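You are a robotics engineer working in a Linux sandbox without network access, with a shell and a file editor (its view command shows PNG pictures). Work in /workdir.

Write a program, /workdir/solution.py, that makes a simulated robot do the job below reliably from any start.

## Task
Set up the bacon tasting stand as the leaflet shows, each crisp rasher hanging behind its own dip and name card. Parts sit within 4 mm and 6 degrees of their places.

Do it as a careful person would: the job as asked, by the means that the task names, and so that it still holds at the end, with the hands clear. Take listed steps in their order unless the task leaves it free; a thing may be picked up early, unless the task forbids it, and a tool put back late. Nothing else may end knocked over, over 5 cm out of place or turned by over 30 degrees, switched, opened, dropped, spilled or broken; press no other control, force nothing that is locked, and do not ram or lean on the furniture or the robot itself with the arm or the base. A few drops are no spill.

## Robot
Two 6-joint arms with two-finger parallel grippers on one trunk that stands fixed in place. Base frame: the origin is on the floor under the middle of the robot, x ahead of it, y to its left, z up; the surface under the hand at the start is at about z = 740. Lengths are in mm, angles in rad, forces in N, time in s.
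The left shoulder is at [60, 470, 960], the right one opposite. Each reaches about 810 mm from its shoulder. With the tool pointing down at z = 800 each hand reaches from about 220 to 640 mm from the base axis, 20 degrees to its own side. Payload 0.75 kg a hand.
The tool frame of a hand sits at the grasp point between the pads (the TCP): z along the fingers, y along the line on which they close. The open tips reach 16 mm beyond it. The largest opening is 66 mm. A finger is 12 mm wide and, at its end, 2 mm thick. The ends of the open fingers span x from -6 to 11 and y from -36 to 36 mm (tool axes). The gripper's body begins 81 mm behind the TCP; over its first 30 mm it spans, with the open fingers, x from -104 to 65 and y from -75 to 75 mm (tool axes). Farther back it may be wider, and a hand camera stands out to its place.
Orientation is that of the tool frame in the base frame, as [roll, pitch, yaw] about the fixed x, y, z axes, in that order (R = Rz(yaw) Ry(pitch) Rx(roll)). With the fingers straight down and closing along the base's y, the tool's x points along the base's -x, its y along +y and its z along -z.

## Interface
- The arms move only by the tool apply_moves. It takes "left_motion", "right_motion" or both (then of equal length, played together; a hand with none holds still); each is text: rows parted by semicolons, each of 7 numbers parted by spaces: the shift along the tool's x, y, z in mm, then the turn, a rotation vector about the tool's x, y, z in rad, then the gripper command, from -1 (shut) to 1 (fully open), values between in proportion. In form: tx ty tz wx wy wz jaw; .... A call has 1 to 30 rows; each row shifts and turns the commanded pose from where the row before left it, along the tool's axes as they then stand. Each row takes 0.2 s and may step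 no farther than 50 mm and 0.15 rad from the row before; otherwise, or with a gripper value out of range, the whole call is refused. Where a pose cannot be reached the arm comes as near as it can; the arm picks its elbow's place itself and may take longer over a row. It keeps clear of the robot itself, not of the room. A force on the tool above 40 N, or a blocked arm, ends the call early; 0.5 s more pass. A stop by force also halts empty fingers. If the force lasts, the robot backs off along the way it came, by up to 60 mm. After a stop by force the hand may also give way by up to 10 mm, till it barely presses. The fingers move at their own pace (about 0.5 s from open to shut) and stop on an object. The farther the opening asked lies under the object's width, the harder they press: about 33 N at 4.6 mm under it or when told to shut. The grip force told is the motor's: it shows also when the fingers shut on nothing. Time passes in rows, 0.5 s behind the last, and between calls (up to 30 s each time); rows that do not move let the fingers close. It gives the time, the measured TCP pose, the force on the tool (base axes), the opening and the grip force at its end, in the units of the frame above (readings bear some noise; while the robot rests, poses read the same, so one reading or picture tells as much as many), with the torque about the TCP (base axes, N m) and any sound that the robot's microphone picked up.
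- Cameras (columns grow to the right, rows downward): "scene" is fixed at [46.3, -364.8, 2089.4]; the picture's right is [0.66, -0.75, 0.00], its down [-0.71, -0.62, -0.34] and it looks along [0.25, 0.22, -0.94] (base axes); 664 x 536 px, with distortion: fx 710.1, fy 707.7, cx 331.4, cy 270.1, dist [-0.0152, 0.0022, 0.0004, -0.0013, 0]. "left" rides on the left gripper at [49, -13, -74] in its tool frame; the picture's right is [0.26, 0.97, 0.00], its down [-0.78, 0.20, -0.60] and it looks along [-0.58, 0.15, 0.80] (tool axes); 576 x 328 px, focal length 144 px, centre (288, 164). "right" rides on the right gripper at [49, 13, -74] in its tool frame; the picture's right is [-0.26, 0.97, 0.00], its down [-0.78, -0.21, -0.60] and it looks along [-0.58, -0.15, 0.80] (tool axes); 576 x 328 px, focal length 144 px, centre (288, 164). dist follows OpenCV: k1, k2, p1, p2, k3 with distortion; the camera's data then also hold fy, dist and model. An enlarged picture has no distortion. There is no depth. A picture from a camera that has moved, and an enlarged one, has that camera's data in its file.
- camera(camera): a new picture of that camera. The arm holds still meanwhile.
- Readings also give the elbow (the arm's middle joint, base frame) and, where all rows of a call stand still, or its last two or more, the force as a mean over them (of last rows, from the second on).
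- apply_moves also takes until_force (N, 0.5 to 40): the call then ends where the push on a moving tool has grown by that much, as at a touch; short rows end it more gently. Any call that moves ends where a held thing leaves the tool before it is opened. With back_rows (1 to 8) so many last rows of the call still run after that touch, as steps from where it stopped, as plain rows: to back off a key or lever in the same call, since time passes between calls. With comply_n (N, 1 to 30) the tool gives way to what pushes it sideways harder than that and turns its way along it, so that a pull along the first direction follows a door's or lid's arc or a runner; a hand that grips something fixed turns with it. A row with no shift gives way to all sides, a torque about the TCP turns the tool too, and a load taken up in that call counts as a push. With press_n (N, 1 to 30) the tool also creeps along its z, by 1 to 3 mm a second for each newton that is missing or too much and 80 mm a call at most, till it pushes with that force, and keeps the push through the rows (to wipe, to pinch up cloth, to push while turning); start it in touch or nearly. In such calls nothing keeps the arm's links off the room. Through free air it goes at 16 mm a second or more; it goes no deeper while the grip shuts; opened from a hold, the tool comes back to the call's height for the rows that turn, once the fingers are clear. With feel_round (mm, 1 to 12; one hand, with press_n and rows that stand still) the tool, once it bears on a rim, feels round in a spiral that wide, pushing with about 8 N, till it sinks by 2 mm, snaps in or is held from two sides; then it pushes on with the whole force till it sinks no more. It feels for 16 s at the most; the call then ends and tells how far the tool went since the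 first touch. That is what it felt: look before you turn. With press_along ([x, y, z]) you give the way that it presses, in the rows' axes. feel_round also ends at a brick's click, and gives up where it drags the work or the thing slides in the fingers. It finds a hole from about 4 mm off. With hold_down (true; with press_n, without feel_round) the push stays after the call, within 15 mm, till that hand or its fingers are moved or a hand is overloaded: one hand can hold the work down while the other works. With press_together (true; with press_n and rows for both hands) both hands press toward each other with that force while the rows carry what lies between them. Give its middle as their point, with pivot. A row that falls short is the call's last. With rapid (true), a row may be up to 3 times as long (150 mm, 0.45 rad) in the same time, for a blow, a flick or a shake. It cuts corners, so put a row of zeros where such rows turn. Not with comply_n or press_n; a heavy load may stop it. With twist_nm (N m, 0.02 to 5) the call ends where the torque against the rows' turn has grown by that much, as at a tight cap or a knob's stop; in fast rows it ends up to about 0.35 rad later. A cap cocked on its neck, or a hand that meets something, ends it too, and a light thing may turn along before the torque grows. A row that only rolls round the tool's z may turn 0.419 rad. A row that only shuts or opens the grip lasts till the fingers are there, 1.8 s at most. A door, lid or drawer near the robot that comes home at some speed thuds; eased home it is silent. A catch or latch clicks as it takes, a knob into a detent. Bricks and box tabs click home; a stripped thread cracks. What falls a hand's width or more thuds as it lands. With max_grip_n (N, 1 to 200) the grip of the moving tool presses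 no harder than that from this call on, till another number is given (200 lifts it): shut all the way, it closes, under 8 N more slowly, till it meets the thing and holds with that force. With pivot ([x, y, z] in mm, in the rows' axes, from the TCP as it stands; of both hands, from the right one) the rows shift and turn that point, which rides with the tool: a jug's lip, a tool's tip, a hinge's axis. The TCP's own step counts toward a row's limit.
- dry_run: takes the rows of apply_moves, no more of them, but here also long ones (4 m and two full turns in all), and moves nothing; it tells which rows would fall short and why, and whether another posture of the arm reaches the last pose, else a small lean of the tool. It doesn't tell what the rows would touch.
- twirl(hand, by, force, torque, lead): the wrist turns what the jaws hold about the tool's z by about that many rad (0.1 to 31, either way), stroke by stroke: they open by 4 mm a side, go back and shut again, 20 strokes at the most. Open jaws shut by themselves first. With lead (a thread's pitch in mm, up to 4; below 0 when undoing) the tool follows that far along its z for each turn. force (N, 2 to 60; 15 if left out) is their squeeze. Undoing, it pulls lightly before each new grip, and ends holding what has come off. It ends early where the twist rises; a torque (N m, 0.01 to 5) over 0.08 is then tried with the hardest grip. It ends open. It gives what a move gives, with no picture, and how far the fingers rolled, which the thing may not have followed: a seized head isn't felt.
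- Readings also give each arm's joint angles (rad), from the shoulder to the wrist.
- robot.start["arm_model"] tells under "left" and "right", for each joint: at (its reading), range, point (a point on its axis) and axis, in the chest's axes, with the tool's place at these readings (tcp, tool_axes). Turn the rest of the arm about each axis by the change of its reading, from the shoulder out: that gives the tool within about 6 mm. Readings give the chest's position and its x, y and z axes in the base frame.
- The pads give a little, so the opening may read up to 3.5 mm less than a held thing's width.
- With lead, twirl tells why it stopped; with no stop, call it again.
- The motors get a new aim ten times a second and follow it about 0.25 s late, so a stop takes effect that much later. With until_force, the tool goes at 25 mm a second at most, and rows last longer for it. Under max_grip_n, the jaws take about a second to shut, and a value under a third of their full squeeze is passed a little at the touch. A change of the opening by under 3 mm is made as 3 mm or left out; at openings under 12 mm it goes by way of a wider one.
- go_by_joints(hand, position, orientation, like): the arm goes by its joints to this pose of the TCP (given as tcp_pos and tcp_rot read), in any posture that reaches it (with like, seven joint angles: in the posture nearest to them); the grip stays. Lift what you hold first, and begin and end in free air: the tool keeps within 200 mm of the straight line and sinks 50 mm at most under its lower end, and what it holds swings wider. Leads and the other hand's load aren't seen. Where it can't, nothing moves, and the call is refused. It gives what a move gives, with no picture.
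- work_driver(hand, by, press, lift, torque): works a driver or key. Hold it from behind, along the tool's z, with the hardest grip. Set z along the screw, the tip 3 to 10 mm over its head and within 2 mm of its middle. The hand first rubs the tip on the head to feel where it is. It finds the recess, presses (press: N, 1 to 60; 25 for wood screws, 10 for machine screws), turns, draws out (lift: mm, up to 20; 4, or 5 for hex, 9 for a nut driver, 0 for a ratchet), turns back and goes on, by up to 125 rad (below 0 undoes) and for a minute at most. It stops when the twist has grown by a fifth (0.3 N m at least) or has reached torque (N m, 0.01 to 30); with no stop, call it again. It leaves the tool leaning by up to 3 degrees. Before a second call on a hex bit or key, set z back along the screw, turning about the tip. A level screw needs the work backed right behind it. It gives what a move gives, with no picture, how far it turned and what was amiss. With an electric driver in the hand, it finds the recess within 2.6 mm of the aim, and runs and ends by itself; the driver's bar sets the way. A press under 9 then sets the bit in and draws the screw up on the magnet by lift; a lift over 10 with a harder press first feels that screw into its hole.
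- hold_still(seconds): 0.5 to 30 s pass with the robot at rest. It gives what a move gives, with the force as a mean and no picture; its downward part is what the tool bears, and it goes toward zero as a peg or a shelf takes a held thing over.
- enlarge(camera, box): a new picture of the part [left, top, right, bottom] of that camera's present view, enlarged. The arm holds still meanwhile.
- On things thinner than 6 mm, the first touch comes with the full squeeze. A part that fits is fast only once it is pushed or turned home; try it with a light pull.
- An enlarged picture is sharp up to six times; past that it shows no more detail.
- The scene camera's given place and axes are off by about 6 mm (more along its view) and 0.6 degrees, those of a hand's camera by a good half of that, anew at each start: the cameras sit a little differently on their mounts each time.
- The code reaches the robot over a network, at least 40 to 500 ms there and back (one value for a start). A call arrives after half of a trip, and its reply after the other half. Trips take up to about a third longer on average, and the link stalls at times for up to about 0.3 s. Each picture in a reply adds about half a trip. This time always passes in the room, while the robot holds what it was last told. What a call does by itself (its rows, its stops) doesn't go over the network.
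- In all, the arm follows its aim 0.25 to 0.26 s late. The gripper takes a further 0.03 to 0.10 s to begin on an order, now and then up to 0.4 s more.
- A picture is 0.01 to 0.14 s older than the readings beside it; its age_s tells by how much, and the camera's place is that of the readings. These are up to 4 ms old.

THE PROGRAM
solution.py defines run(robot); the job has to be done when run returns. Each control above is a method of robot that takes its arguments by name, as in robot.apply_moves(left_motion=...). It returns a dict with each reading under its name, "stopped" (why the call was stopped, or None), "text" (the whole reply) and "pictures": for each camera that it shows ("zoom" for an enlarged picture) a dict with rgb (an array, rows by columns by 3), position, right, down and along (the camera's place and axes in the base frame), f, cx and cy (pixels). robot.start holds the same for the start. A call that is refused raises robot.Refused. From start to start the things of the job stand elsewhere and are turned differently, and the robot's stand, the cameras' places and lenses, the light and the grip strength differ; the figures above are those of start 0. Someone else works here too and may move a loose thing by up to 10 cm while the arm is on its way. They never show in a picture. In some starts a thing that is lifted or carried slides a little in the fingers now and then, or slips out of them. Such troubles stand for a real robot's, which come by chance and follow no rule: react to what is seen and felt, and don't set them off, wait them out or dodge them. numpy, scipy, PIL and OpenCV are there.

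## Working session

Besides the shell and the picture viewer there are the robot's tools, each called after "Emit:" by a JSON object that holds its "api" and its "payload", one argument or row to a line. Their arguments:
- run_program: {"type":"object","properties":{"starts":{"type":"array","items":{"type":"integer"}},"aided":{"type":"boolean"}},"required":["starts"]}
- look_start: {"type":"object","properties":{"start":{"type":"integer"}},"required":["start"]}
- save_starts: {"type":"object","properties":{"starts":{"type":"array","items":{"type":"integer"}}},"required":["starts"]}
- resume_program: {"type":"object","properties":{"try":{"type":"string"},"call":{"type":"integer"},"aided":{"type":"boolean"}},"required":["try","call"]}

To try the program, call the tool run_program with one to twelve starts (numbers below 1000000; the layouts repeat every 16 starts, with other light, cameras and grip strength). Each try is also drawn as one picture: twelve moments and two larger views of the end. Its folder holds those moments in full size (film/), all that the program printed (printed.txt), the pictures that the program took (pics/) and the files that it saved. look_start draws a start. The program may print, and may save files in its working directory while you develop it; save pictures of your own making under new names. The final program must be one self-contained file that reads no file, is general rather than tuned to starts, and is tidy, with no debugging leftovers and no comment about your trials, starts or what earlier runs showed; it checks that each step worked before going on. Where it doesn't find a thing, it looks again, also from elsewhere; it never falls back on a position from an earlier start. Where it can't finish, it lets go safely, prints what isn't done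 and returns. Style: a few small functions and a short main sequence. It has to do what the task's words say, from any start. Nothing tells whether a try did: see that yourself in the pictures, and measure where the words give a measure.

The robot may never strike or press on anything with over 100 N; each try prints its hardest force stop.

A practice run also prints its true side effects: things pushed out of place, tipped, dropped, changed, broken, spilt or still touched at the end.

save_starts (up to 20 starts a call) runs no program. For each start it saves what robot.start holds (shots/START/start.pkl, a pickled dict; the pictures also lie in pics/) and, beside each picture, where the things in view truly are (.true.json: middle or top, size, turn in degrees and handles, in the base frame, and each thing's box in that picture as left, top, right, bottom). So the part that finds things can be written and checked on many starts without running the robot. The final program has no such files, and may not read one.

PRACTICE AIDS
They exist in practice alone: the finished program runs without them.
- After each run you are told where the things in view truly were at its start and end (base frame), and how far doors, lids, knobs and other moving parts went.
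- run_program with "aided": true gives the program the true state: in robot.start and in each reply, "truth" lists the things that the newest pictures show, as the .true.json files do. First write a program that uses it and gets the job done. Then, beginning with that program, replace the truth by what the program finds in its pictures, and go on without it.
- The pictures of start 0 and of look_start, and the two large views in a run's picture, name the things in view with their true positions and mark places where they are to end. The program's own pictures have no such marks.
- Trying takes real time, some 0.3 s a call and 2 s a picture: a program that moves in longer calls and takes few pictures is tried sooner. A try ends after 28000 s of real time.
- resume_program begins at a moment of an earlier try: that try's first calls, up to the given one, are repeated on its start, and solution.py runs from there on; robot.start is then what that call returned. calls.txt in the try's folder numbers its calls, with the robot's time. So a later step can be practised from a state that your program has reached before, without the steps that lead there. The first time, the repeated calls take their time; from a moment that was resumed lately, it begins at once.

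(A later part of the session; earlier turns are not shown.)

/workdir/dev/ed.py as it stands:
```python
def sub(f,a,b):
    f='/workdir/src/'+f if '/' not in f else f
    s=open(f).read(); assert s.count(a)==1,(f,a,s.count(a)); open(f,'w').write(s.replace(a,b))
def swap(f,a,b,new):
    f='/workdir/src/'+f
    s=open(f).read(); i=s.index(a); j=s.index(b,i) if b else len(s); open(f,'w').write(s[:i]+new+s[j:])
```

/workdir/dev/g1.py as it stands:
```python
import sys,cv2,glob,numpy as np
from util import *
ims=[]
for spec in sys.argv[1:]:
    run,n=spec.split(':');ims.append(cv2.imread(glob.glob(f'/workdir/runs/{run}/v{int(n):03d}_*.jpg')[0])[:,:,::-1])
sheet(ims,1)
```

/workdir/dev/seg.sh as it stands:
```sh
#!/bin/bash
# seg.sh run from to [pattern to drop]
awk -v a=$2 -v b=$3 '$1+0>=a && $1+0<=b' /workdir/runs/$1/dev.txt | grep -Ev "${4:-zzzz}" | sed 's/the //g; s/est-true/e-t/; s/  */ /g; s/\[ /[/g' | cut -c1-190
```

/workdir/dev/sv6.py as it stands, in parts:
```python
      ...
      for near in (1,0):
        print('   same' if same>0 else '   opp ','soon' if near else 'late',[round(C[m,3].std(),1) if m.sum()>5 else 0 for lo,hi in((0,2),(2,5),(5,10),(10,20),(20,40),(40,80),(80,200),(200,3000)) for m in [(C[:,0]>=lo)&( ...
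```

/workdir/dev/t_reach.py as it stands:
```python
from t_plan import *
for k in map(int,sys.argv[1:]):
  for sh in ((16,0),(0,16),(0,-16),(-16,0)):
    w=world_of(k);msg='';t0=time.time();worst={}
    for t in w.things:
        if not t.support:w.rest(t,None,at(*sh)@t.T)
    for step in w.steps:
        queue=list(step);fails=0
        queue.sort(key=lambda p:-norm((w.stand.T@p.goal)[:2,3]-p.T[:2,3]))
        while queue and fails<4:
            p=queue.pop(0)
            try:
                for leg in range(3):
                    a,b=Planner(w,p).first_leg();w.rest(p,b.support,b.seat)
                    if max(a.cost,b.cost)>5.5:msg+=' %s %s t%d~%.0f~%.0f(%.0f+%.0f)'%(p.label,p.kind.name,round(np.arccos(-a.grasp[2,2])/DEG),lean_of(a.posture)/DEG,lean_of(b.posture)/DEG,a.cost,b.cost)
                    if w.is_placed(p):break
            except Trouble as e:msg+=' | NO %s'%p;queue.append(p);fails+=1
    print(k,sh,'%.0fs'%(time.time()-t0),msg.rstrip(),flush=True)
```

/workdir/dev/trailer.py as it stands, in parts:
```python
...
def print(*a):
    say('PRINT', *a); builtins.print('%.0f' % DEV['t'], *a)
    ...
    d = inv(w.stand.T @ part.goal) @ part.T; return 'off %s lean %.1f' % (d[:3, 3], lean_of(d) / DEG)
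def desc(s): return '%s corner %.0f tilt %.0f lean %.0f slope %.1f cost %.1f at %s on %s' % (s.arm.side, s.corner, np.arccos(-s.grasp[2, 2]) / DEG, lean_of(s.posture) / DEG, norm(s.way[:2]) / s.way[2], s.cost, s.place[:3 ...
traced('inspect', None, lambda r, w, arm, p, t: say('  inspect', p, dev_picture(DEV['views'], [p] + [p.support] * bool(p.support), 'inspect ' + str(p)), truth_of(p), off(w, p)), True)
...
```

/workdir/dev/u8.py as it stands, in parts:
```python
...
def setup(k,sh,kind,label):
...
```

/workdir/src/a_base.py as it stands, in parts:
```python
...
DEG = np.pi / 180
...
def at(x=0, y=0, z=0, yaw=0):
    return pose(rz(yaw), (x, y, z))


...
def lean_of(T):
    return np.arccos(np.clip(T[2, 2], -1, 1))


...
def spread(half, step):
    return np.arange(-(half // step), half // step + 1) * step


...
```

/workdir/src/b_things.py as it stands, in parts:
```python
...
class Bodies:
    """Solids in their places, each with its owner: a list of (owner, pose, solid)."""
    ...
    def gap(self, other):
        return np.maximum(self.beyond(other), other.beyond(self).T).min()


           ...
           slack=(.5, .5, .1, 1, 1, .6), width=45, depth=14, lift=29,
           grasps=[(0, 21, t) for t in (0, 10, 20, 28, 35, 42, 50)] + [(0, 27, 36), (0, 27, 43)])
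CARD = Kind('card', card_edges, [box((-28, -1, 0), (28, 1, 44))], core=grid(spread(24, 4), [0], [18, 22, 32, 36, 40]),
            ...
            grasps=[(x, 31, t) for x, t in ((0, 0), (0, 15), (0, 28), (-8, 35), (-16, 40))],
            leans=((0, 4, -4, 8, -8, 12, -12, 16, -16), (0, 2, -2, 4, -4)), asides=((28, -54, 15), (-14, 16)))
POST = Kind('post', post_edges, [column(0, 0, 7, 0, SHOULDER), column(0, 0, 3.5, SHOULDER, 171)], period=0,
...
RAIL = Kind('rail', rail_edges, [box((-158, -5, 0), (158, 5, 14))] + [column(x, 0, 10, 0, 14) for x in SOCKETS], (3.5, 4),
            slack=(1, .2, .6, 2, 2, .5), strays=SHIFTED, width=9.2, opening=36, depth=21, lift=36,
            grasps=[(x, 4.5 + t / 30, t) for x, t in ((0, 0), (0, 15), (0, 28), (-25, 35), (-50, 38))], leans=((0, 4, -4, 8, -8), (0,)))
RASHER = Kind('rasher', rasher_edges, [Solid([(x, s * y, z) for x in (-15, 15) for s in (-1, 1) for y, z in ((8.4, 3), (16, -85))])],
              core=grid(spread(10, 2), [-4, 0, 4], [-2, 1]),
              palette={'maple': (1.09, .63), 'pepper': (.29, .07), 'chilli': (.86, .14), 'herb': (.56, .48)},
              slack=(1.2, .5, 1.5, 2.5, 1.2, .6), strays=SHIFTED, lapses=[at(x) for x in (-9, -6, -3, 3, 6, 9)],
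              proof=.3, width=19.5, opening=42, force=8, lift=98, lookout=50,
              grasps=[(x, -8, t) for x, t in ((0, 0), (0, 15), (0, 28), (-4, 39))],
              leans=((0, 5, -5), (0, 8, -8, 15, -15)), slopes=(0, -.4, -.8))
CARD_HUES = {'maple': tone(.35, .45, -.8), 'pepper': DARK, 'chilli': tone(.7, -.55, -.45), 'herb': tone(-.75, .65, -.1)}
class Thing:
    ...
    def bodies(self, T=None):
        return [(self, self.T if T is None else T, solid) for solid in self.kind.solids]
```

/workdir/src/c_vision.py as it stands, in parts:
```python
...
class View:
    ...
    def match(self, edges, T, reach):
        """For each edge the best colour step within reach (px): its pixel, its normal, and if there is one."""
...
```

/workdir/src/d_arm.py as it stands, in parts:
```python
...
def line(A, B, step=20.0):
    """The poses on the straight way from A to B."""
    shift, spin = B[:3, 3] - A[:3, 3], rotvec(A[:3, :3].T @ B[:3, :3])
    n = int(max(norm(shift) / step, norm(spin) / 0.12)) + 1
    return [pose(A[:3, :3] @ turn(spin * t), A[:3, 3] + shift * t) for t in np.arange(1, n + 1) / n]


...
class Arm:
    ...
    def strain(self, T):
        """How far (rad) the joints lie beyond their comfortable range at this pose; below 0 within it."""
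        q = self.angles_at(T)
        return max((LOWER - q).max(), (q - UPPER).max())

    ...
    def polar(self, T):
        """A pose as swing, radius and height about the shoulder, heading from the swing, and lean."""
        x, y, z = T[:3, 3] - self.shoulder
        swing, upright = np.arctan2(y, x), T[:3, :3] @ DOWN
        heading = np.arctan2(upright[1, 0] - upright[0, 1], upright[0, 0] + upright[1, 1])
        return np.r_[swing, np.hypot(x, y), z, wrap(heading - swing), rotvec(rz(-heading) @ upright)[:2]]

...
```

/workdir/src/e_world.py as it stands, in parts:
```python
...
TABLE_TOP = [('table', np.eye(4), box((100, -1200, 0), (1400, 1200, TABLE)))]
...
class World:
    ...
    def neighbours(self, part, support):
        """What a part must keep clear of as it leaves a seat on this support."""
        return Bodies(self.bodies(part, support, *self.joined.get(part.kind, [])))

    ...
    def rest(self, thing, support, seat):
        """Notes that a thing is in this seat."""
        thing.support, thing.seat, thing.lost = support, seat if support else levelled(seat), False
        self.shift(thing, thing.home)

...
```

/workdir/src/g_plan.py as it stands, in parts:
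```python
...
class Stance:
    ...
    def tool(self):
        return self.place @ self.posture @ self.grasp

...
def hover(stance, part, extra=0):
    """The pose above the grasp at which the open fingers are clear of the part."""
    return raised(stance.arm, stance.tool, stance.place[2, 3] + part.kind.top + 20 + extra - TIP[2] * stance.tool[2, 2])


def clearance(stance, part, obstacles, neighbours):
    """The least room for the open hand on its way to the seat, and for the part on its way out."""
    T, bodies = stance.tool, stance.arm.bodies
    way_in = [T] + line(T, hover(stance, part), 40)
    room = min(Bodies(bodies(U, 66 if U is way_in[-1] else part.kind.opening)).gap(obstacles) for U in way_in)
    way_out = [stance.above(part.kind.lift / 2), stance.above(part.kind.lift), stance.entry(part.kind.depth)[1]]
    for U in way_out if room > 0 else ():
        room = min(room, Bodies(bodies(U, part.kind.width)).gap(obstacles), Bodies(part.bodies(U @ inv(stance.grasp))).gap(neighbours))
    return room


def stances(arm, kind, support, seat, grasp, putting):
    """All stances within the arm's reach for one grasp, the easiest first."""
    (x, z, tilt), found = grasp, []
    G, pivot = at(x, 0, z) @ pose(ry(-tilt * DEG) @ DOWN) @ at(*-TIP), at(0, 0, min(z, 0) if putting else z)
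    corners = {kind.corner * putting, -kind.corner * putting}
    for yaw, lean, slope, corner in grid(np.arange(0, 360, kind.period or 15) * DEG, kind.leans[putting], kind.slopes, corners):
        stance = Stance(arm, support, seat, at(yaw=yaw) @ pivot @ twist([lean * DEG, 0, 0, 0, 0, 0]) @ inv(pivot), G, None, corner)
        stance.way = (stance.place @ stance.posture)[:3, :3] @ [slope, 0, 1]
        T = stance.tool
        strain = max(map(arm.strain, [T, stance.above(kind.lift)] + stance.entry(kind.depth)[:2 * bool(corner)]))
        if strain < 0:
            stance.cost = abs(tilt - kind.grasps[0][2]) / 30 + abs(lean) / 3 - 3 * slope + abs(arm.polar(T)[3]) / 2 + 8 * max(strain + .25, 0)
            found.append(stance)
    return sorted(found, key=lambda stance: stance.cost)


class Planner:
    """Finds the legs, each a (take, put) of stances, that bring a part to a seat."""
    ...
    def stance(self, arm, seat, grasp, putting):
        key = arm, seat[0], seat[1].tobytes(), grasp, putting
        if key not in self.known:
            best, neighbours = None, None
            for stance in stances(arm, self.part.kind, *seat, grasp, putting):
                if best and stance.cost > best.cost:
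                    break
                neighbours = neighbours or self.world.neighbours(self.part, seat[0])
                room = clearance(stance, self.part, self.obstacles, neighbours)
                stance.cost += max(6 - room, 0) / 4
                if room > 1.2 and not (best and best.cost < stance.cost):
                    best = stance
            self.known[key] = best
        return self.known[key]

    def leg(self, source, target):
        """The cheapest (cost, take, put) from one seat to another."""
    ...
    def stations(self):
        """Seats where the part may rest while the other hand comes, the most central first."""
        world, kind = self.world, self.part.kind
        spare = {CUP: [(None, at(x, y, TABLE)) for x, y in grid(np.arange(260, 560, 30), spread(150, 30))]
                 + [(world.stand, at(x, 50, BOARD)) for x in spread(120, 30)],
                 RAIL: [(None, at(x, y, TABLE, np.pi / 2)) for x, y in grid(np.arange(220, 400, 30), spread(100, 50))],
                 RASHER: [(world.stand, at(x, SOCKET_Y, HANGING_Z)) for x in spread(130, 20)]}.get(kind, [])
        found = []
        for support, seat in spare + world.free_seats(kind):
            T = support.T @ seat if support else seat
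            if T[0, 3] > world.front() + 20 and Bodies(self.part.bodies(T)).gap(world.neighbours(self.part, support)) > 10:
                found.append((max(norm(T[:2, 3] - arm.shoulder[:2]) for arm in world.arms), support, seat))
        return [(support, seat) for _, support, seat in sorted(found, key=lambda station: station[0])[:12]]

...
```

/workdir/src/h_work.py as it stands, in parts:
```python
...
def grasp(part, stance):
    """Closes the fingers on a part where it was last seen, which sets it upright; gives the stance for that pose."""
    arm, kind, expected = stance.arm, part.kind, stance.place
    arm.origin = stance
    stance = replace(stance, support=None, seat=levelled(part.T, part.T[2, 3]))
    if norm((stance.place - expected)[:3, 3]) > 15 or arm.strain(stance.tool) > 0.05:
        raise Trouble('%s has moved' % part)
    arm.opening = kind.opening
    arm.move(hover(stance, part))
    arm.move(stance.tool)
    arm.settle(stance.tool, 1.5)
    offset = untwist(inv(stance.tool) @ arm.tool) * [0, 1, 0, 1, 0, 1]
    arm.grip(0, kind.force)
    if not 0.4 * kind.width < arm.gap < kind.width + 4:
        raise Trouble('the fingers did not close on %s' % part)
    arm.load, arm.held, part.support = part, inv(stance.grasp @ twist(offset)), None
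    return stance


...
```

```bash
cd /workdir/dev; cat > /tmp/e1.py <<'E'
from ed import *
sub('g_plan.py',"""        if strain < 0:
            stance.cost = abs(tilt - kind.grasps[0][2]) / 30 + abs(lean) / 3 - 3 * slope + abs(arm.polar(T)[3]) / 2 + 8 * max(strain + .25, 0)
""","""        if strain < 0.03:
            effort = np.interp(strain, (-0.25, 0, 0.03), (0, 2, 6)) + abs(arm.polar(T)[3]) / 2
            stance.cost = effort + abs(tilt - kind.grasps[0][2]) / 30 + abs(lean) / 3 - 3 * slope
""")
sub('g_plan.py',"kind.period or 15","kind.period or 10")
sub('h_work.py',"arm.strain(stance.tool) > 0.05:","arm.strain(stance.tool) > 0.06:")
sub('b_things.py',"[(0, 27, 36), (0, 27, 43)]","[(0, 27, t) for t in (36, 43, 50)]")
sub('b_things.py',"leans=((0, 4, -4, 8, -8), (0,))","leans=(spread(12, 4), (0,))")
sub('b_things.py',"leans=((0, 4, -4, 8, -8, 12, -12, 16, -16), (0, 2, -2, 4, -4))","leans=(spread(16, 4), spread(8, 2))")
sub('b_things.py',"leans=((0, 5, -5), (0, 8, -8, 15, -15))","leans=(spread(10, 5), spread(15, 7.5))")
E
PYTHONPATH=. python3 /tmp/e1.py; sed -i 's/for sh in ((16,0),(0,16),(0,-16),(-16,0)):/for sh in ((16,0),(11,-11),(-16,0)):/' t_reach.py; (python3 t_reach.py 0 3 4 5 10 > /tmp/o0 &  python3 t_reach.py 8 13 1 > /tmp/o1; wait); cat /tmp/o0 /tmp/o1
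```

```text
0 (16, 0) 19s  maple rasher t28~0~8(3+6)
0 (11, -11) 28s 
0 (-16, 0) 22s  | NO the rail | NO the rail | NO the rail | NO the rail
3 (16, 0) 29s  maple cup t50~0~0(6+2)  rail t35~4~0(8+2)
3 (11, -11) 38s  maple cup t50~0~0(6+3)
3 (-16, 0) 12s 
4 (16, 0) 16s 
4 (11, -11) 20s 
4 (-16, 0) 23s  | NO the rail | NO the rail | NO the rail | NO the rail
5 (16, 0) 38s  maple rasher t39~5~15(5+9)
5 (11, -11) 27s  maple rasher t39~5~8(6+7)
5 (-16, 0) 19s  | NO the rail | NO the rail | NO the rail | NO the rail
10 (16, 0) 18s  | NO the maple rasher pepper rasher t39~0~0(4+6) | NO the maple rasher | NO the maple rasher | NO the maple rasher
10 (11, -11) 15s  maple rasher t39~0~15(3+9)
10 (-16, 0) 11s  maple rasher t39~0~8(4+8)
8 (16, 0) 54s  maple card t28~16~4(8+5) pepper card t40~4~6(5+6) chilli card t40~4~6(5+6)
8 (11, -11) 58s  maple card t15~16~2(8+4)
8 (-16, 0) 45s 
13 (16, 0) 25s 
13 (11, -11) 21s 
13 (-16, 0) 19s 
1 (16, 0) 29s  maple rasher t39~5~15(5+10)
1 (11, -11) 36s  maple rasher t39~5~8(5+8)
1 (-16, 0) 22s  maple rasher t39~5~8(5+6)
```

```bash
cd /workdir/dev; cat > u10.py <<'E'
from u8 import *
for k in (0,4,5):
    w,p=setup(k,(-16,0),RAIL,'');P=Planner(w,p);arm=w.arms[1]
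    for g in RAIL.grasps[:4]:
        S=stances(arm,RAIL,p.support,p.seat,g,False);s=max(S,key=lambda s:clearance(s,p,P.obstacles,w.neighbours(p,None)));m=''
        for name,U,gap in(('at',s.tool,36),('mid',line(s.tool,hover(s,p),40)[0],36),('hover',hover(s,p),66)):
            B=arm.bodies(U,gap);r=[(round(Bodies([b]).gap(Bodies([o])),1),i,str(o[0])) for i,b in enumerate(B) for o in w.bodies(p)+TABLE_TOP];m+=' %s %s'%(name,min(r))
        print(k,g[2],'lean %.0f'%(lean_of(s.posture)/DEG),m.replace('np.float64',''))
w,p=setup(10,(16,0),RASHER,'maple')
for q in w.steps[4]:
    if q is not p:w.rest(q,w.fixtures[4],at([-93,-31,31,93][w.steps[4].index(q)],0,116))
P=Planner(w,p)
for st in P.stations():
    a,b=P.leg((p.support,p.seat),st),P.leg(st,(w.stand,p.goal));print(st[1][:3,3],st[0],(st[0].T@st[1])[:3,3],'%.1f %.1f'%(a[0],b[0]),[(arm.side,g[2]) for arm in w.arms for g in RASHER.grasps if P.stance(arm,st,g,False)],[(arm.side,g[2]) for arm in w.arms for g in RASHER.grasps if P.stance(arm,st,g,True)])
E
python3 u10.py
```

```text
0 0 lean 12  at ((-0.4), 4, 'trunk') mid ((10.5), 1, 'trunk') hover ((-0.7), 1, 'trunk')
0 15 lean 12  at ((-0.6), 0, 'table') mid ((2.5), 4, 'trunk') hover ((-1.2), 3, 'trunk')
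0 28 lean 8  at ((-2.8), 4, 'trunk') mid ((-2.8), 4, 'trunk') hover ((-5.0), 3, 'trunk')
0 35 lean 8  at ((-1.1), 4, 'the chilli card') mid ((1.0), 4, 'trunk') hover ((-1.7), 3, 'trunk')
4 0 lean 12  at ((-4.2), 4, 'trunk') mid ((6.7), 3, 'trunk') hover ((-0.7), 3, 'trunk')
4 15 lean 12  at ((-0.6), 2, 'table') mid ((-0.5), 4, 'trunk') hover ((-3.4), 1, 'trunk')
4 28 lean 8  at ((-3.7), 4, 'trunk') mid ((-3.7), 4, 'trunk') hover ((-5.8), 1, 'trunk')
4 35 lean 8  at ((-0.4), 4, 'the pepper card') mid ((3.4), 4, 'trunk') hover ((0.4), 1, 'trunk')
5 0 lean 12  at ((0.2), 0, 'table') mid ((13.3), 3, 'trunk') hover ((1.6), 3, 'trunk')
5 15 lean 12  at ((-0.6), 0, 'table') mid ((3.1), 4, 'trunk') hover ((-0.9), 3, 'trunk')
5 28 lean 12  at ((-1.3), 0, 'table') mid ((0.7), 4, 'trunk') hover ((-2.8), 3, 'trunk')
5 35 lean 12  at ((-1.6), 0, 'table') mid ((-0.0), 4, 'trunk') hover ((-3.2), 3, 'trunk')
[-60.  50. 172.] the stand [551.9  -7.3 912. ] inf 11.6 [('left', 39), ('right', 39)] []
[-80.  50. 172.] the stand [551.2  12.7 912. ] inf 10.4 [('left', 39)] [('left', 39)]
[-40.  50. 172.] the stand [552.6 -27.3 912. ] inf inf [('right', 39)] [('right', 39)]
[-40.  50. 172.] the stand [552.6 -27.3 912. ] inf inf [('right', 39)] [('right', 39)]
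[-100.   50.  172.] the stand [550.5  32.7 912. ] inf 9.1 [('left', 28), ('left', 39)] [('left', 39)]
[-20.  50. 172.] the stand [553.3 -47.3 912. ] inf inf [('right', 28), ('right', 39)] [('right', 39)]
[-120.   50.  172.] the stand [549.8  52.7 912. ] inf 8.5 [('left', 28), ('left', 39)] [('left', 39)]
[-120.   50.  172.] the stand [549.8  52.7 912. ] inf 8.5 [('left', 28), ('left', 39)] [('left', 39)]
[  0.  50. 172.] the stand [554.  -67.3 912. ] inf inf [('right', 15), ('right', 28), ('right', 39)] [('right', 28), ('right', 39)]
[ 20.  50. 172.] the stand [554.7 -87.2 912. ] inf inf [('right', 15), ('right', 28), ('right', 39)] [('right', 15), ('right', 28), ('right', 39)]
[ 40.  50. 172.] the stand [ 555.4 -107.2  912. ] inf inf [('right', 15), ('right', 28), ('right', 39)] [('right', 0), ('right', 28), ('right', 39)]
[ 40.  50. 172.] the stand [ 555.4 -107.2  912. ] inf inf [('right', 15), ('right', 28), ('right', 39)] [('right', 0), ('right', 28), ('right', 39)]
```

```bash
cd /workdir/dev; sed -i 's/for x in spread(130, 20)\]}/for x in spread(130, 10)]}/' ../src/g_plan.py; sed -i 's/for sh in ((16,0),(11,-11),(-16,0)):/for sh in ((16,0),(0,0),(-10,0)):/' t_reach.py; (python3 t_reach.py 10 0 4  > /tmp/o0 &  python3 t_reach.py 5 2 > /tmp/o1; wait); cat /tmp/o0 /tmp/o1; ./seg.sh 033_start25 1060 1066; ./seg.sh 033_start29 425 490 "move z"
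```

```text
10 (16, 0) 30s  maple rasher t39~0~0(3+7) maple rasher t39~5~0(7+3) pepper rasher t39~0~0(4+6)
10 (0, 0) 14s  maple rasher t39~0~15(3+9)
10 (-10, 0) 14s  maple rasher t39~0~15(4+9)
0 (16, 0) 14s  maple rasher t28~0~8(3+6)
0 (0, 0) 16s 
0 (-10, 0) 21s  | NO the rail | NO the rail | NO the rail | NO the rail
4 (16, 0) 20s 
4 (0, 0) 10s 
4 (-10, 0) 15s  | NO the rail | NO the rail | NO the rail | NO the rail
5 (16, 0) 32s  maple rasher t39~5~15(5+9)
5 (0, 0) 24s  maple rasher t39~5~8(5+7)
5 (-10, 0) 20s  | NO the rail | NO the rail | NO the rail | NO the rail
2 (16, 0) 17s  maple rasher t28~0~15(2+10) pepper rasher t15~0~8(1+7)
2 (0, 0) 13s  maple rasher t28~0~15(2+9) pepper rasher t15~0~8(1+6)
2 (-10, 0) 19s  maple rasher t28~0~8(3+7)
1065.2 #401 fit post block 0.94 [1.8 0.1 -0.1] [0.3 -0.5 -0. ]
1065.2 #401 fit second post 0.42 [0.2 -0.2 -0.3] [-0.4 0.3 -0. ]
1065.2 #401 fit second post 0.45 [3. -0.4 -0.7] [-0.4 -0.9 -0. ]
1065.2 #401 inspect second post v039_inspect_second_post e-t [12. -3.3 0.4] yaw 0.0 tilt 0 off [-484.7 -213.8 -4.1] lean 0.6
1065.2 #401 PRINT second post is not where it was
 427.0 #159 fit herb cup 0.89 [0.1 0.2 0.1] [-0. 0.4 0. ]
 427.0 #159 hold gap 44.6 e-t [4.7 -0.9 0.5] yaw 0.0 tilt 0
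 427.0 #159 fit stand 0.69 [-0.3 0.3 -0.1] [-0.2 -0. 0.1]
 427.0 #159 aim e-t [5.7 -0.3 -0.1] yaw 0.3 tilt 0 v009_aim_herb_cup
 441.1 #165 insert False 0 (array([1. , -2.1, 12.7]), 'gap', 44.6)
 445.9 #169 fit herb cup 0.89 [0.1 -0.1 -0.2] [-0. 0.1 0. ]
 445.9 #169 hold gap 44.6 e-t [5. -0.6 0.3] yaw 0.0 tilt 1
 445.9 #169 fit stand 0.72 [-0.2 0.4 0. ] [-0.2 0.1 0.1]
 445.9 #169 aim e-t [5.8 -0.5 -0.1] yaw 0.3 tilt 0 v010_aim_herb_cup
 459.5 #175 insert False 1.5 (array([1. , -1.5, 11.8]), 'gap', 44.6)
 464.2 #179 fit herb cup 0.88 [0. 0. -0.] [0. 0.4 -0. ]
 464.2 #179 hold gap 44.6 e-t [4.5 -0.4 0.8] yaw 0.0 tilt 0
 464.2 #179 fit stand 0.72 [-0.1 0.5 -0.1] [-0.2 0. 0.1]
 464.2 #179 aim e-t [5.9 -0.6 -0.1] yaw 0.3 tilt 0 v011_aim_herb_cup
 470.5 #181 insert False -1.5 (array([1.7, -3.7, 14.6]), 'gap', 44.6)
 475.3 #185 fit herb cup 0.90 [0.1 -0. -0.1] [-0.1 1.3 0. ]
 475.3 #185 hold gap 44.6 e-t [4.7 -0.5 0.5] yaw 0.0 tilt 1
 475.3 #185 fit stand 0.67 [-0.2 0.1 0.2] [0. 0.1 0.2]
 475.3 #185 aim e-t [5.5 -0.5 0.2] yaw 0.5 tilt 0 v012_aim_herb_cup
 487.6 #190 insert True 0 (array([-0.1, -1.1, 0.8]), 'gap', 44.6)
```

```bash
cd /workdir/dev; cat > u10.py <<'E'
from u8 import *
for k in (0,4,5):
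    w,p=setup(k,(-10,0),RAIL,'');P=Planner(w,p);arm=w.arms[1]
    for g in RAIL.grasps[:2]:
      for s in stances(arm,RAIL,p.support,p.seat,g,False):
        m=''
        if s.tool[0,2]>-.02 and g[2]==0:continue
        for name,U,gap in(('at',s.tool,36),('mid',line(s.tool,hover(s,p),40)[0],36),('hover',hover(s,p),66)):
            B=arm.bodies(U,gap);r=[(round(Bodies([b]).gap(Bodies([o])),1),i,str(o[0])) for i,b in enumerate(B) for o in w.bodies(p)+TABLE_TOP];m+=' %s %s'%(name,min(r))
        c=clearance(s,p,P.obstacles,w.neighbours(p,None))
        if c>-6:print(k,g[2],'lean %.0f'%(lean_of(s.posture)/DEG),s.tool[:3,2],'%.1f'%c,m.replace('np.float64',''))
E
python3 u10.py
```

```text
0 0 lean 4 [-0.1 -0.  -1. ] -4.6  at ((-3.5), 4, 'trunk') mid ((6.8), 3, 'trunk') hover ((-4.6), 3, 'trunk')
0 0 lean 4 [-0.1 -0.  -1. ] -4.6  at ((-3.5), 4, 'trunk') mid ((6.8), 1, 'trunk') hover ((-4.6), 1, 'trunk')
0 0 lean 8 [-0.1 -0.  -1. ] -3.0  at ((-3.0), 4, 'trunk') mid ((11.6), 3, 'trunk') hover ((-2.5), 3, 'trunk')
0 0 lean 8 [-0.1 -0.  -1. ] -2.5  at ((-1.8), 4, 'trunk') mid ((11.6), 1, 'trunk') hover ((-2.5), 1, 'trunk')
0 0 lean 12 [-0.2 -0.  -1. ] 0.2  at ((0.2), 0, 'table') mid ((16.5), 3, 'trunk') hover ((1.9), 3, 'trunk')
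0 0 lean 12 [-0.2 -0.  -1. ] 0.2  at ((0.2), 2, 'table') mid ((16.5), 1, 'trunk') hover ((1.9), 1, 'trunk')
0 15 lean 8 [-0.2  0.2 -1. ] -0.7  at ((0.5), 4, 'trunk') mid ((2.8), 4, 'trunk') hover ((-0.7), 3, 'trunk')
0 15 lean 12 [-0.2  0.2 -0.9] -0.6  at ((-0.6), 0, 'table') mid ((8.5), 4, 'trunk') hover ((2.8), 0, 'the stand')
0 15 lean 12 [-0.2 -0.3 -0.9] -1.6  at ((-0.6), 2, 'table') mid ((0.9), 4, 'trunk') hover ((-1.6), 1, 'trunk')
4 0 lean 4 [-0.1  0.  -1. ] -4.9  at ((-4.9), 4, 'trunk') mid ((3.1), 3, 'trunk') hover ((-4.6), 3, 'trunk')
4 0 lean 8 [-0.1  0.  -1. ] -5.6  at ((-5.6), 4, 'trunk') mid ((7.8), 3, 'trunk') hover ((-2.5), 3, 'trunk')
4 0 lean 4 [-0.1  0.  -1. ] -4.9  at ((-4.9), 4, 'trunk') mid ((3.1), 1, 'trunk') hover ((-4.6), 1, 'trunk')
4 0 lean 8 [-0.1  0.  -1. ] -5.9  at ((-5.9), 4, 'trunk') mid ((7.8), 1, 'trunk') hover ((-2.5), 1, 'trunk')
4 0 lean 12 [-0.2  0.  -1. ] -0.7  at ((0.2), 0, 'table') mid ((12.7), 3, 'trunk') hover ((-0.7), 3, 'trunk')
4 0 lean 12 [-0.2  0.  -1. ] -1.3  at ((-1.3), 4, 'trunk') mid ((12.7), 1, 'trunk') hover ((-0.7), 1, 'trunk')
4 15 lean 8 [-0.2 -0.2 -1. ] -2.8  at ((-2.4), 4, 'trunk') mid ((2.8), 4, 'trunk') hover ((-2.8), 1, 'trunk')
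4 15 lean 12 [-0.2 -0.2 -0.9] -0.6  at ((-0.6), 2, 'table') mid ((5.5), 4, 'trunk') hover ((2.6), 1, 'trunk')
5 0 lean 4 [-0.1 -0.  -1. ] -4.0  at ((-0.5), 4, 'trunk') mid ((9.5), 3, 'trunk') hover ((-4.0), 3, 'trunk')
5 0 lean 4 [-0.1 -0.  -1. ] -4.0  at ((-0.5), 4, 'trunk') mid ((9.5), 1, 'trunk') hover ((-4.0), 1, 'trunk')
5 0 lean 8 [-0.1 -0.  -1. ] -0.6  at ((1.6), 0, 'table') mid ((14.3), 3, 'trunk') hover ((-0.6), 3, 'trunk')
5 0 lean 8 [-0.1 -0.  -1. ] -0.6  at ((1.6), 2, 'table') mid ((14.3), 1, 'trunk') hover ((-0.6), 1, 'trunk')
5 0 lean 12 [-0.2 -0.  -1. ] 0.2  at ((0.2), 0, 'table') mid ((19.3), 3, 'trunk') hover ((4.6), 3, 'trunk')
5 0 lean 12 [-0.2 -0.  -1. ] 0.2  at ((0.2), 2, 'table') mid ((19.3), 1, 'trunk') hover ((4.6), 1, 'trunk')
5 15 lean 4 [-0.1  0.3 -1. ] -5.2  at ((-5.2), 4, 'trunk') mid ((8.8), 4, 'trunk') hover ((-4.5), 3, 'trunk')
5 15 lean 8 [-0.1  0.3 -1. ] 0.6  at ((0.8), 0, 'table') mid ((2.8), 4, 'trunk') hover ((0.6), 3, 'trunk')
5 15 lean 8 [-0.1 -0.3 -1. ] -2.4  at ((-1.4), 4, 'trunk') mid ((2.8), 4, 'trunk') hover ((-2.4), 1, 'trunk')
5 15 lean 12 [-0.2  0.3 -0.9] -0.6  at ((-0.6), 0, 'table') mid ((9.1), 4, 'trunk') hover ((5.1), 3, 'trunk')
5 15 lean 12 [-0.2 -0.3 -0.9] -0.6  at ((-0.6), 2, 'table') mid ((5.3), 4, 'trunk') hover ((2.1), 1, 'trunk')
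```

```bash
cd /workdir/dev; cat > /tmp/e1.py <<'E'
from ed import *
sub('g_plan.py',"""                stance.cost += max(6 - room, 0) / 4
                if room > 1.2 and""","""                stance.cost += max(6 - room, 0) / 4 + 12 * (room < 1.2)
                if room > -1 and""")
sub('g_plan.py',"if room > 0 else ()","if room > -1 else ()")
E
PYTHONPATH=. python3 /tmp/e1.py; sed -i 's/for sh in ((16,0),(0,0),(-10,0)):/for sh in ((0,0),(-10,0),(-15,0)):/' t_reach.py; (python3 t_reach.py 0 4  > /tmp/o0 &  python3 t_reach.py 5 8 > /tmp/o1; wait); cat /tmp/o0 /tmp/o1; python3 g1.py 033_start25:39
```

```text
0 (0, 0) 16s 
0 (-10, 0) 20s   rail t38~4~0(16+2)
0 (-15, 0) 12s   rail t15~12~0(18+1)
4 (0, 0) 9s 
4 (-10, 0) 10s   rail t0~12~0(18+0)
4 (-15, 0) 10s   rail t35~8~0(21+2)
5 (0, 0) 23s  maple rasher t39~5~8(5+7)
5 (-10, 0) 17s   rail t28~8~0(18+1) maple rasher t39~5~8(5+6)
5 (-15, 0) 20s   rail t15~12~0(18+2) maple rasher t39~5~0(5+6)
8 (0, 0) 37s  maple card t28~12~0(7+4)
8 (-10, 0) 28s  maple card t28~8~0(6+3)
8 (-15, 0) 29s 
```

View /workdir/tmp/a.png

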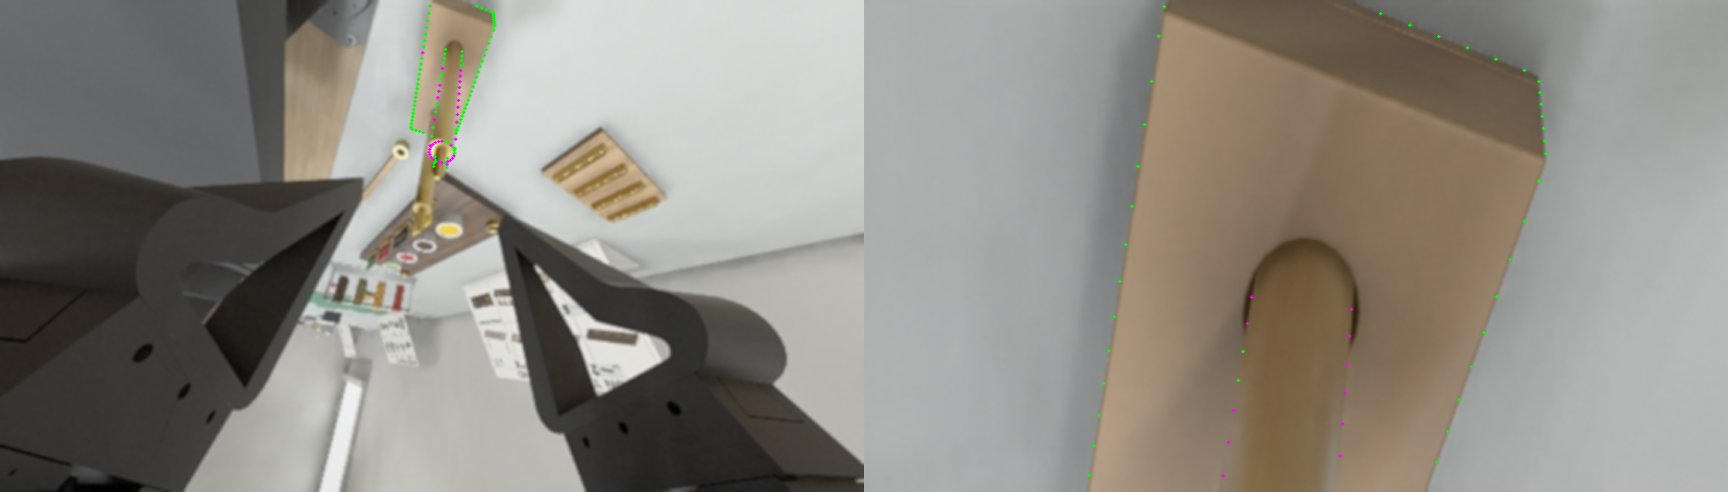

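```bash
cd /workdir/dev; cat > shares.py <<'E'
import glob,re,sys,collections,numpy as np
S=collections.defaultdict(list)
for f in sorted(glob.glob('/workdir/runs/%s/dev.txt'%sys.argv[1])):
    fits={}
    for l in open(f):
        m=re.match(r'\s*([\d.]+) #(\d+)\s+fit the (.*?) (\d\.\d\d) ',l)
        if m:fits.setdefault(m[3],(float(m[4]),f.split('/')[-2][4:]+'@'+m[1]));continue
        k=next((k for k in('inspect','aim','hold','REVIEW') if ' %s '%k in l),None)
        if k:
            for n,v in fits.items():S[k,n.split()[-1]].append(v)
            fits={}
for k in sorted(S):
    v=sorted(S[k]);print(k,len(v),'med %.2f'%v[len(v)//2][0],' '.join('%.2f(%s)'%(a,b.replace('start','')) for a,b in v[:5]))
E
python3 shares.py '03*'
```

```text
('REVIEW', 'card') 296 med 0.85 0.57(19@1045.6) 0.57(19@1097.2) 0.58(19@1210.6) 0.58(19@1480.2) 0.59(19@1236.1)
('REVIEW', 'cup') 360 med 0.93 0.84(19@1045.6) 0.84(19@1097.2) 0.84(19@1453.9) 0.84(19@1506.6) 0.85(19@1071.0)
('REVIEW', 'post') 30 med 0.68 0.57(8@1361.3) 0.58(20@1059.3) 0.64(17@998.6) 0.64(19@1071.0) 0.64(29@1229.8)
('REVIEW', 'rail') 42 med 0.90 0.60(8@1428.5) 0.60(8@1477.8) 0.61(8@1453.2) 0.61(8@1727.6) 0.64(8@1870.2)
('REVIEW', 'rasher') 100 med 0.41 0.16(2@1580.0) 0.21(17@1316.7) 0.21(21@1466.4) 0.21(2@1476.6) 0.23(0@1345.2)
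('REVIEW', 'stand') 90 med 0.97 0.84(19@811.9) 0.85(19@1506.6) 0.85(19@837.6) 0.87(19@1453.9) 0.87(19@775.6)
('aim', 'holder') 1 med 0.79 0.79(8@1047.4)
('aim', 'stand') 269 med 0.86 0.59(25@673.7) 0.61(10@540.1) 0.62(10@556.4) 0.66(19@537.4) 0.66(26@494.6)
('hold', 'card') 80 med 0.93 0.75(17@770.3) 0.77(19@744.2) 0.78(2@836.3) 0.79(0@718.5) 0.79(8@1116.7)
('hold', 'cup') 98 med 0.90 0.32(2@337.2) 0.40(25@545.3) 0.78(23@425.4) 0.79(19@432.5) 0.79(21@473.7)
('hold', 'post') 38 med 0.75 0.38(23@1108.8) 0.49(0@957.5) 0.54(8@1327.2) 0.55(29@1129.5) 0.61(20@908.9)
('hold', 'rasher') 56 med 0.68 0.45(0@1210.5) 0.57(25@1340.7) 0.58(8@1537.4) 0.58(8@1696.8) 0.59(19@1425.0)
('inspect', 'block') 28 med 0.96 0.85(27@845.4) 0.87(27@965.0) 0.91(2@1023.8) 0.92(8@1244.9) 0.93(23@1166.9)
('inspect', 'card') 165 med 0.85 0.12(22@849.3) 0.13(22@940.1) 0.16(22@904.5) 0.17(22@876.8) 0.31(0@767.4)
('inspect', 'cup') 186 med 0.93 0.00(27@536.2) 0.03(17@455.0) 0.70(17@485.0) 0.71(28@315.0) 0.78(22@298.7)
('inspect', 'holder') 63 med 0.77 0.49(25@991.8) 0.50(19@646.4) 0.61(10@723.7) 0.61(21@638.2) 0.61(26@667.5)
('inspect', 'post') 75 med 0.64 0.42(25@1065.2) 0.46(20@890.1) 0.46(28@904.7) 0.51(23@1011.9) 0.53(27@965.0)
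('inspect', 'rack') 52 med 0.83 0.71(23@1354.1) 0.73(25@1311.7) 0.73(2@1158.5) 0.74(17@1076.8) 0.76(17@1124.5)
('inspect', 'rail') 32 med 0.74 0.50(19@1174.4) 0.54(17@1052.2) 0.58(21@1089.2) 0.59(23@1275.4) 0.61(0@1109.5)
('inspect', 'rasher') 124 med 0.68 0.33(23@1346.3) 0.40(8@1771.5) 0.44(8@1714.6) 0.48(2@1226.1) 0.50(19@1312.3)
('inspect', 'stand') 345 med 0.83 0.00(10@1016.5) 0.00(10@1063.5) 0.00(10@921.7) 0.00(10@968.2) 0.53(8@1007.0)
```

```bash
cd /workdir/dev; grep -E "inspect the" ../runs/033_start25/dev.txt | grep -E "^ ?991.8" | cut -c1-100; grep -E "inspect the" ../runs/031_start19/dev.txt | grep -E "^ ?646.4" | cut -c1-100; python3 g1.py 033_start25:36 031_start19:22
```

```text
 991.8 #374   inspect the pepper card v035_inspect_pepper_card est-true [ 12.7 -11.1   0.3] yaw -1.7
 646.4 #282   inspect the chilli card v023_inspect_chilli_card est-true [4.1 0.5 0.9] yaw 0.1 tilt 0
```

View /workdir/tmp/a.png

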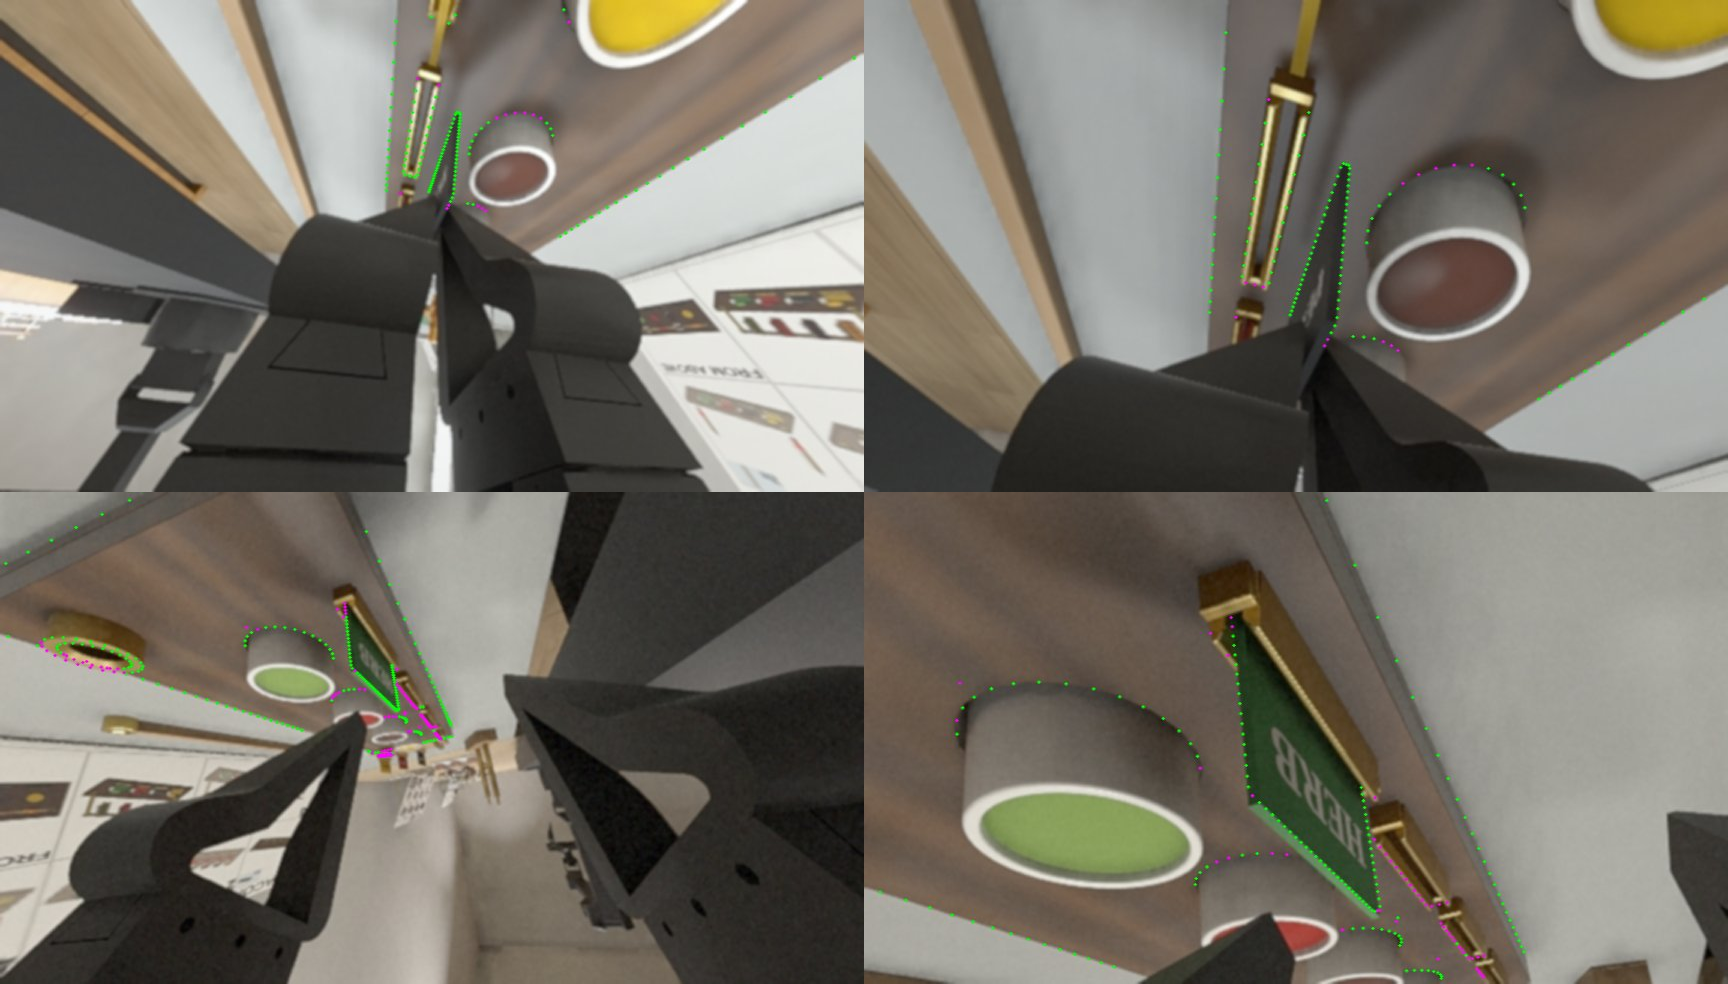

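```bash
cd /workdir/dev; python3 g1.py 033_start25:35 031_start19:23; ./seg.sh 033_start25 940 1000 | cut -c1-120
```

```text
 943.1 #353 fit card holder 0.79 [-2.6 -0.6 -0.2] [0. -0.1 -0.1]
 943.1 #353 fit maple card 0.93 [0.1 -0.1 0.4] [-0.1 0.3 -0. ]
 943.1 #353 inspect maple card v032_inspect_maple_card e-t [13.7 -14.5 0.2] yaw -1.8 tilt 0 off [-204. 256.3 -7.9] lean 
 943.1 #353 TAKE maple card left corner 0 tilt 28 lean 12 slope 0.2 cost 7.5 at [663.6 185.3 751.8] on card holder cpu 1
 946.9 #354 move z 830 miss [-1.3 -0.9 0.8] [-0. 0.1 0.1] strain -0.12
 949.2 #355 move z 798 miss [-0.3 -1.2 2.5] [-0.1 -0.1 0.2] strain 0.01
 951.2 #356 move z 798 miss [-0.5 -0.9 0.8] [0.1 0. -0.2] strain 0.01
 955.7 #358 move z 822 miss [-2.5 2.7 -6.2] [0.3 0.3 0.1] strain -0.06
 955.7 #358 PUT maple card left corner -28 tilt 28 lean 0 slope 0.0 cost 1.3 at [393.1 0.7 761.1] on stand
 964.3 #362 fit maple card 0.92 [-4.6 -0.1 -0.5] [0.1 -0.8 0. ]
 964.3 #362 hold gap 0.9 e-t [6.3 -6. 1. ] yaw -1.5 tilt 1
 964.3 #362 fit stand 0.86 [-0.2 -0.2 -0.4] [0.1 -0.1 -0.1]
 964.3 #362 aim e-t [3.4 -7.9 -0.1] yaw -1.1 tilt 0 v033_aim_maple_card
 975.1 #365 move z 804 miss [-0.1 -0.9 4.7] [-0.4 -0.1 -0. ] strain -0.42
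 975.1 #365 insert True 0 (array([-0.1, -0.9, 2.2]), 'gap', 0.9)
 977.0 #366 move z 808 miss [-0.5 -0.6 -0. ] [-0.2 0.1 0. ] strain -0.43
 981.4 #368 move z 840 miss [-0.4 0.8 1.5] [0. -0.2 -0.2] strain -0.49
 983.7 #369 move z 840 miss [0.5 0.5 -0.6] [-0.1 0.2 0.2] strain -0.55
 983.7 #371 fit stand 0.69 [-0.3 -0.2 -0.5] [-0.1 0. -0. ]
 983.7 #371 fit maple card 0.71 [0.2 0.2 0. ] [0.2 0.2 0. ]
 983.7 #371 inspect maple card v034_inspect_maple_card e-t [6.2 -5.5 -0.4] yaw -1.0 tilt 0 off [0.2 0.2 0.1] lean 0.2
 991.8 #374 fit card holder 0.49 [-0.8 -0.2 -2.4] [1.2 1.1 -0.3]
 991.8 #374 fit pepper card 0.54 [1.2 -1.7 -0.1] [-5.5 0.4 -0.2]
 991.8 #374 inspect pepper card v035_inspect_pepper_card e-t [12.7 -11.1 0.3] yaw -1.7 tilt 5 off [-279.5 154.3 -9. ] le
 991.8 #374 TAKE pepper card left corner 0 tilt 28 lean 0 slope 0.0 cost 1.5 at [553.4 189.3 752.3] on card holder cpu 1
 995.6 #375 move z 831 miss [-0.1 -0.8 0.2] [-0. 0.2 -0. ] strain -0.36
 997.9 #376 move z 799 miss [1.6 -0.9 -1.1] [-0. -0.2 0.3] strain -0.31
 999.8 #377 move z 799 miss [-0.1 0. -1.2] [0.2 0.1 -0. ] strain -0.31
```

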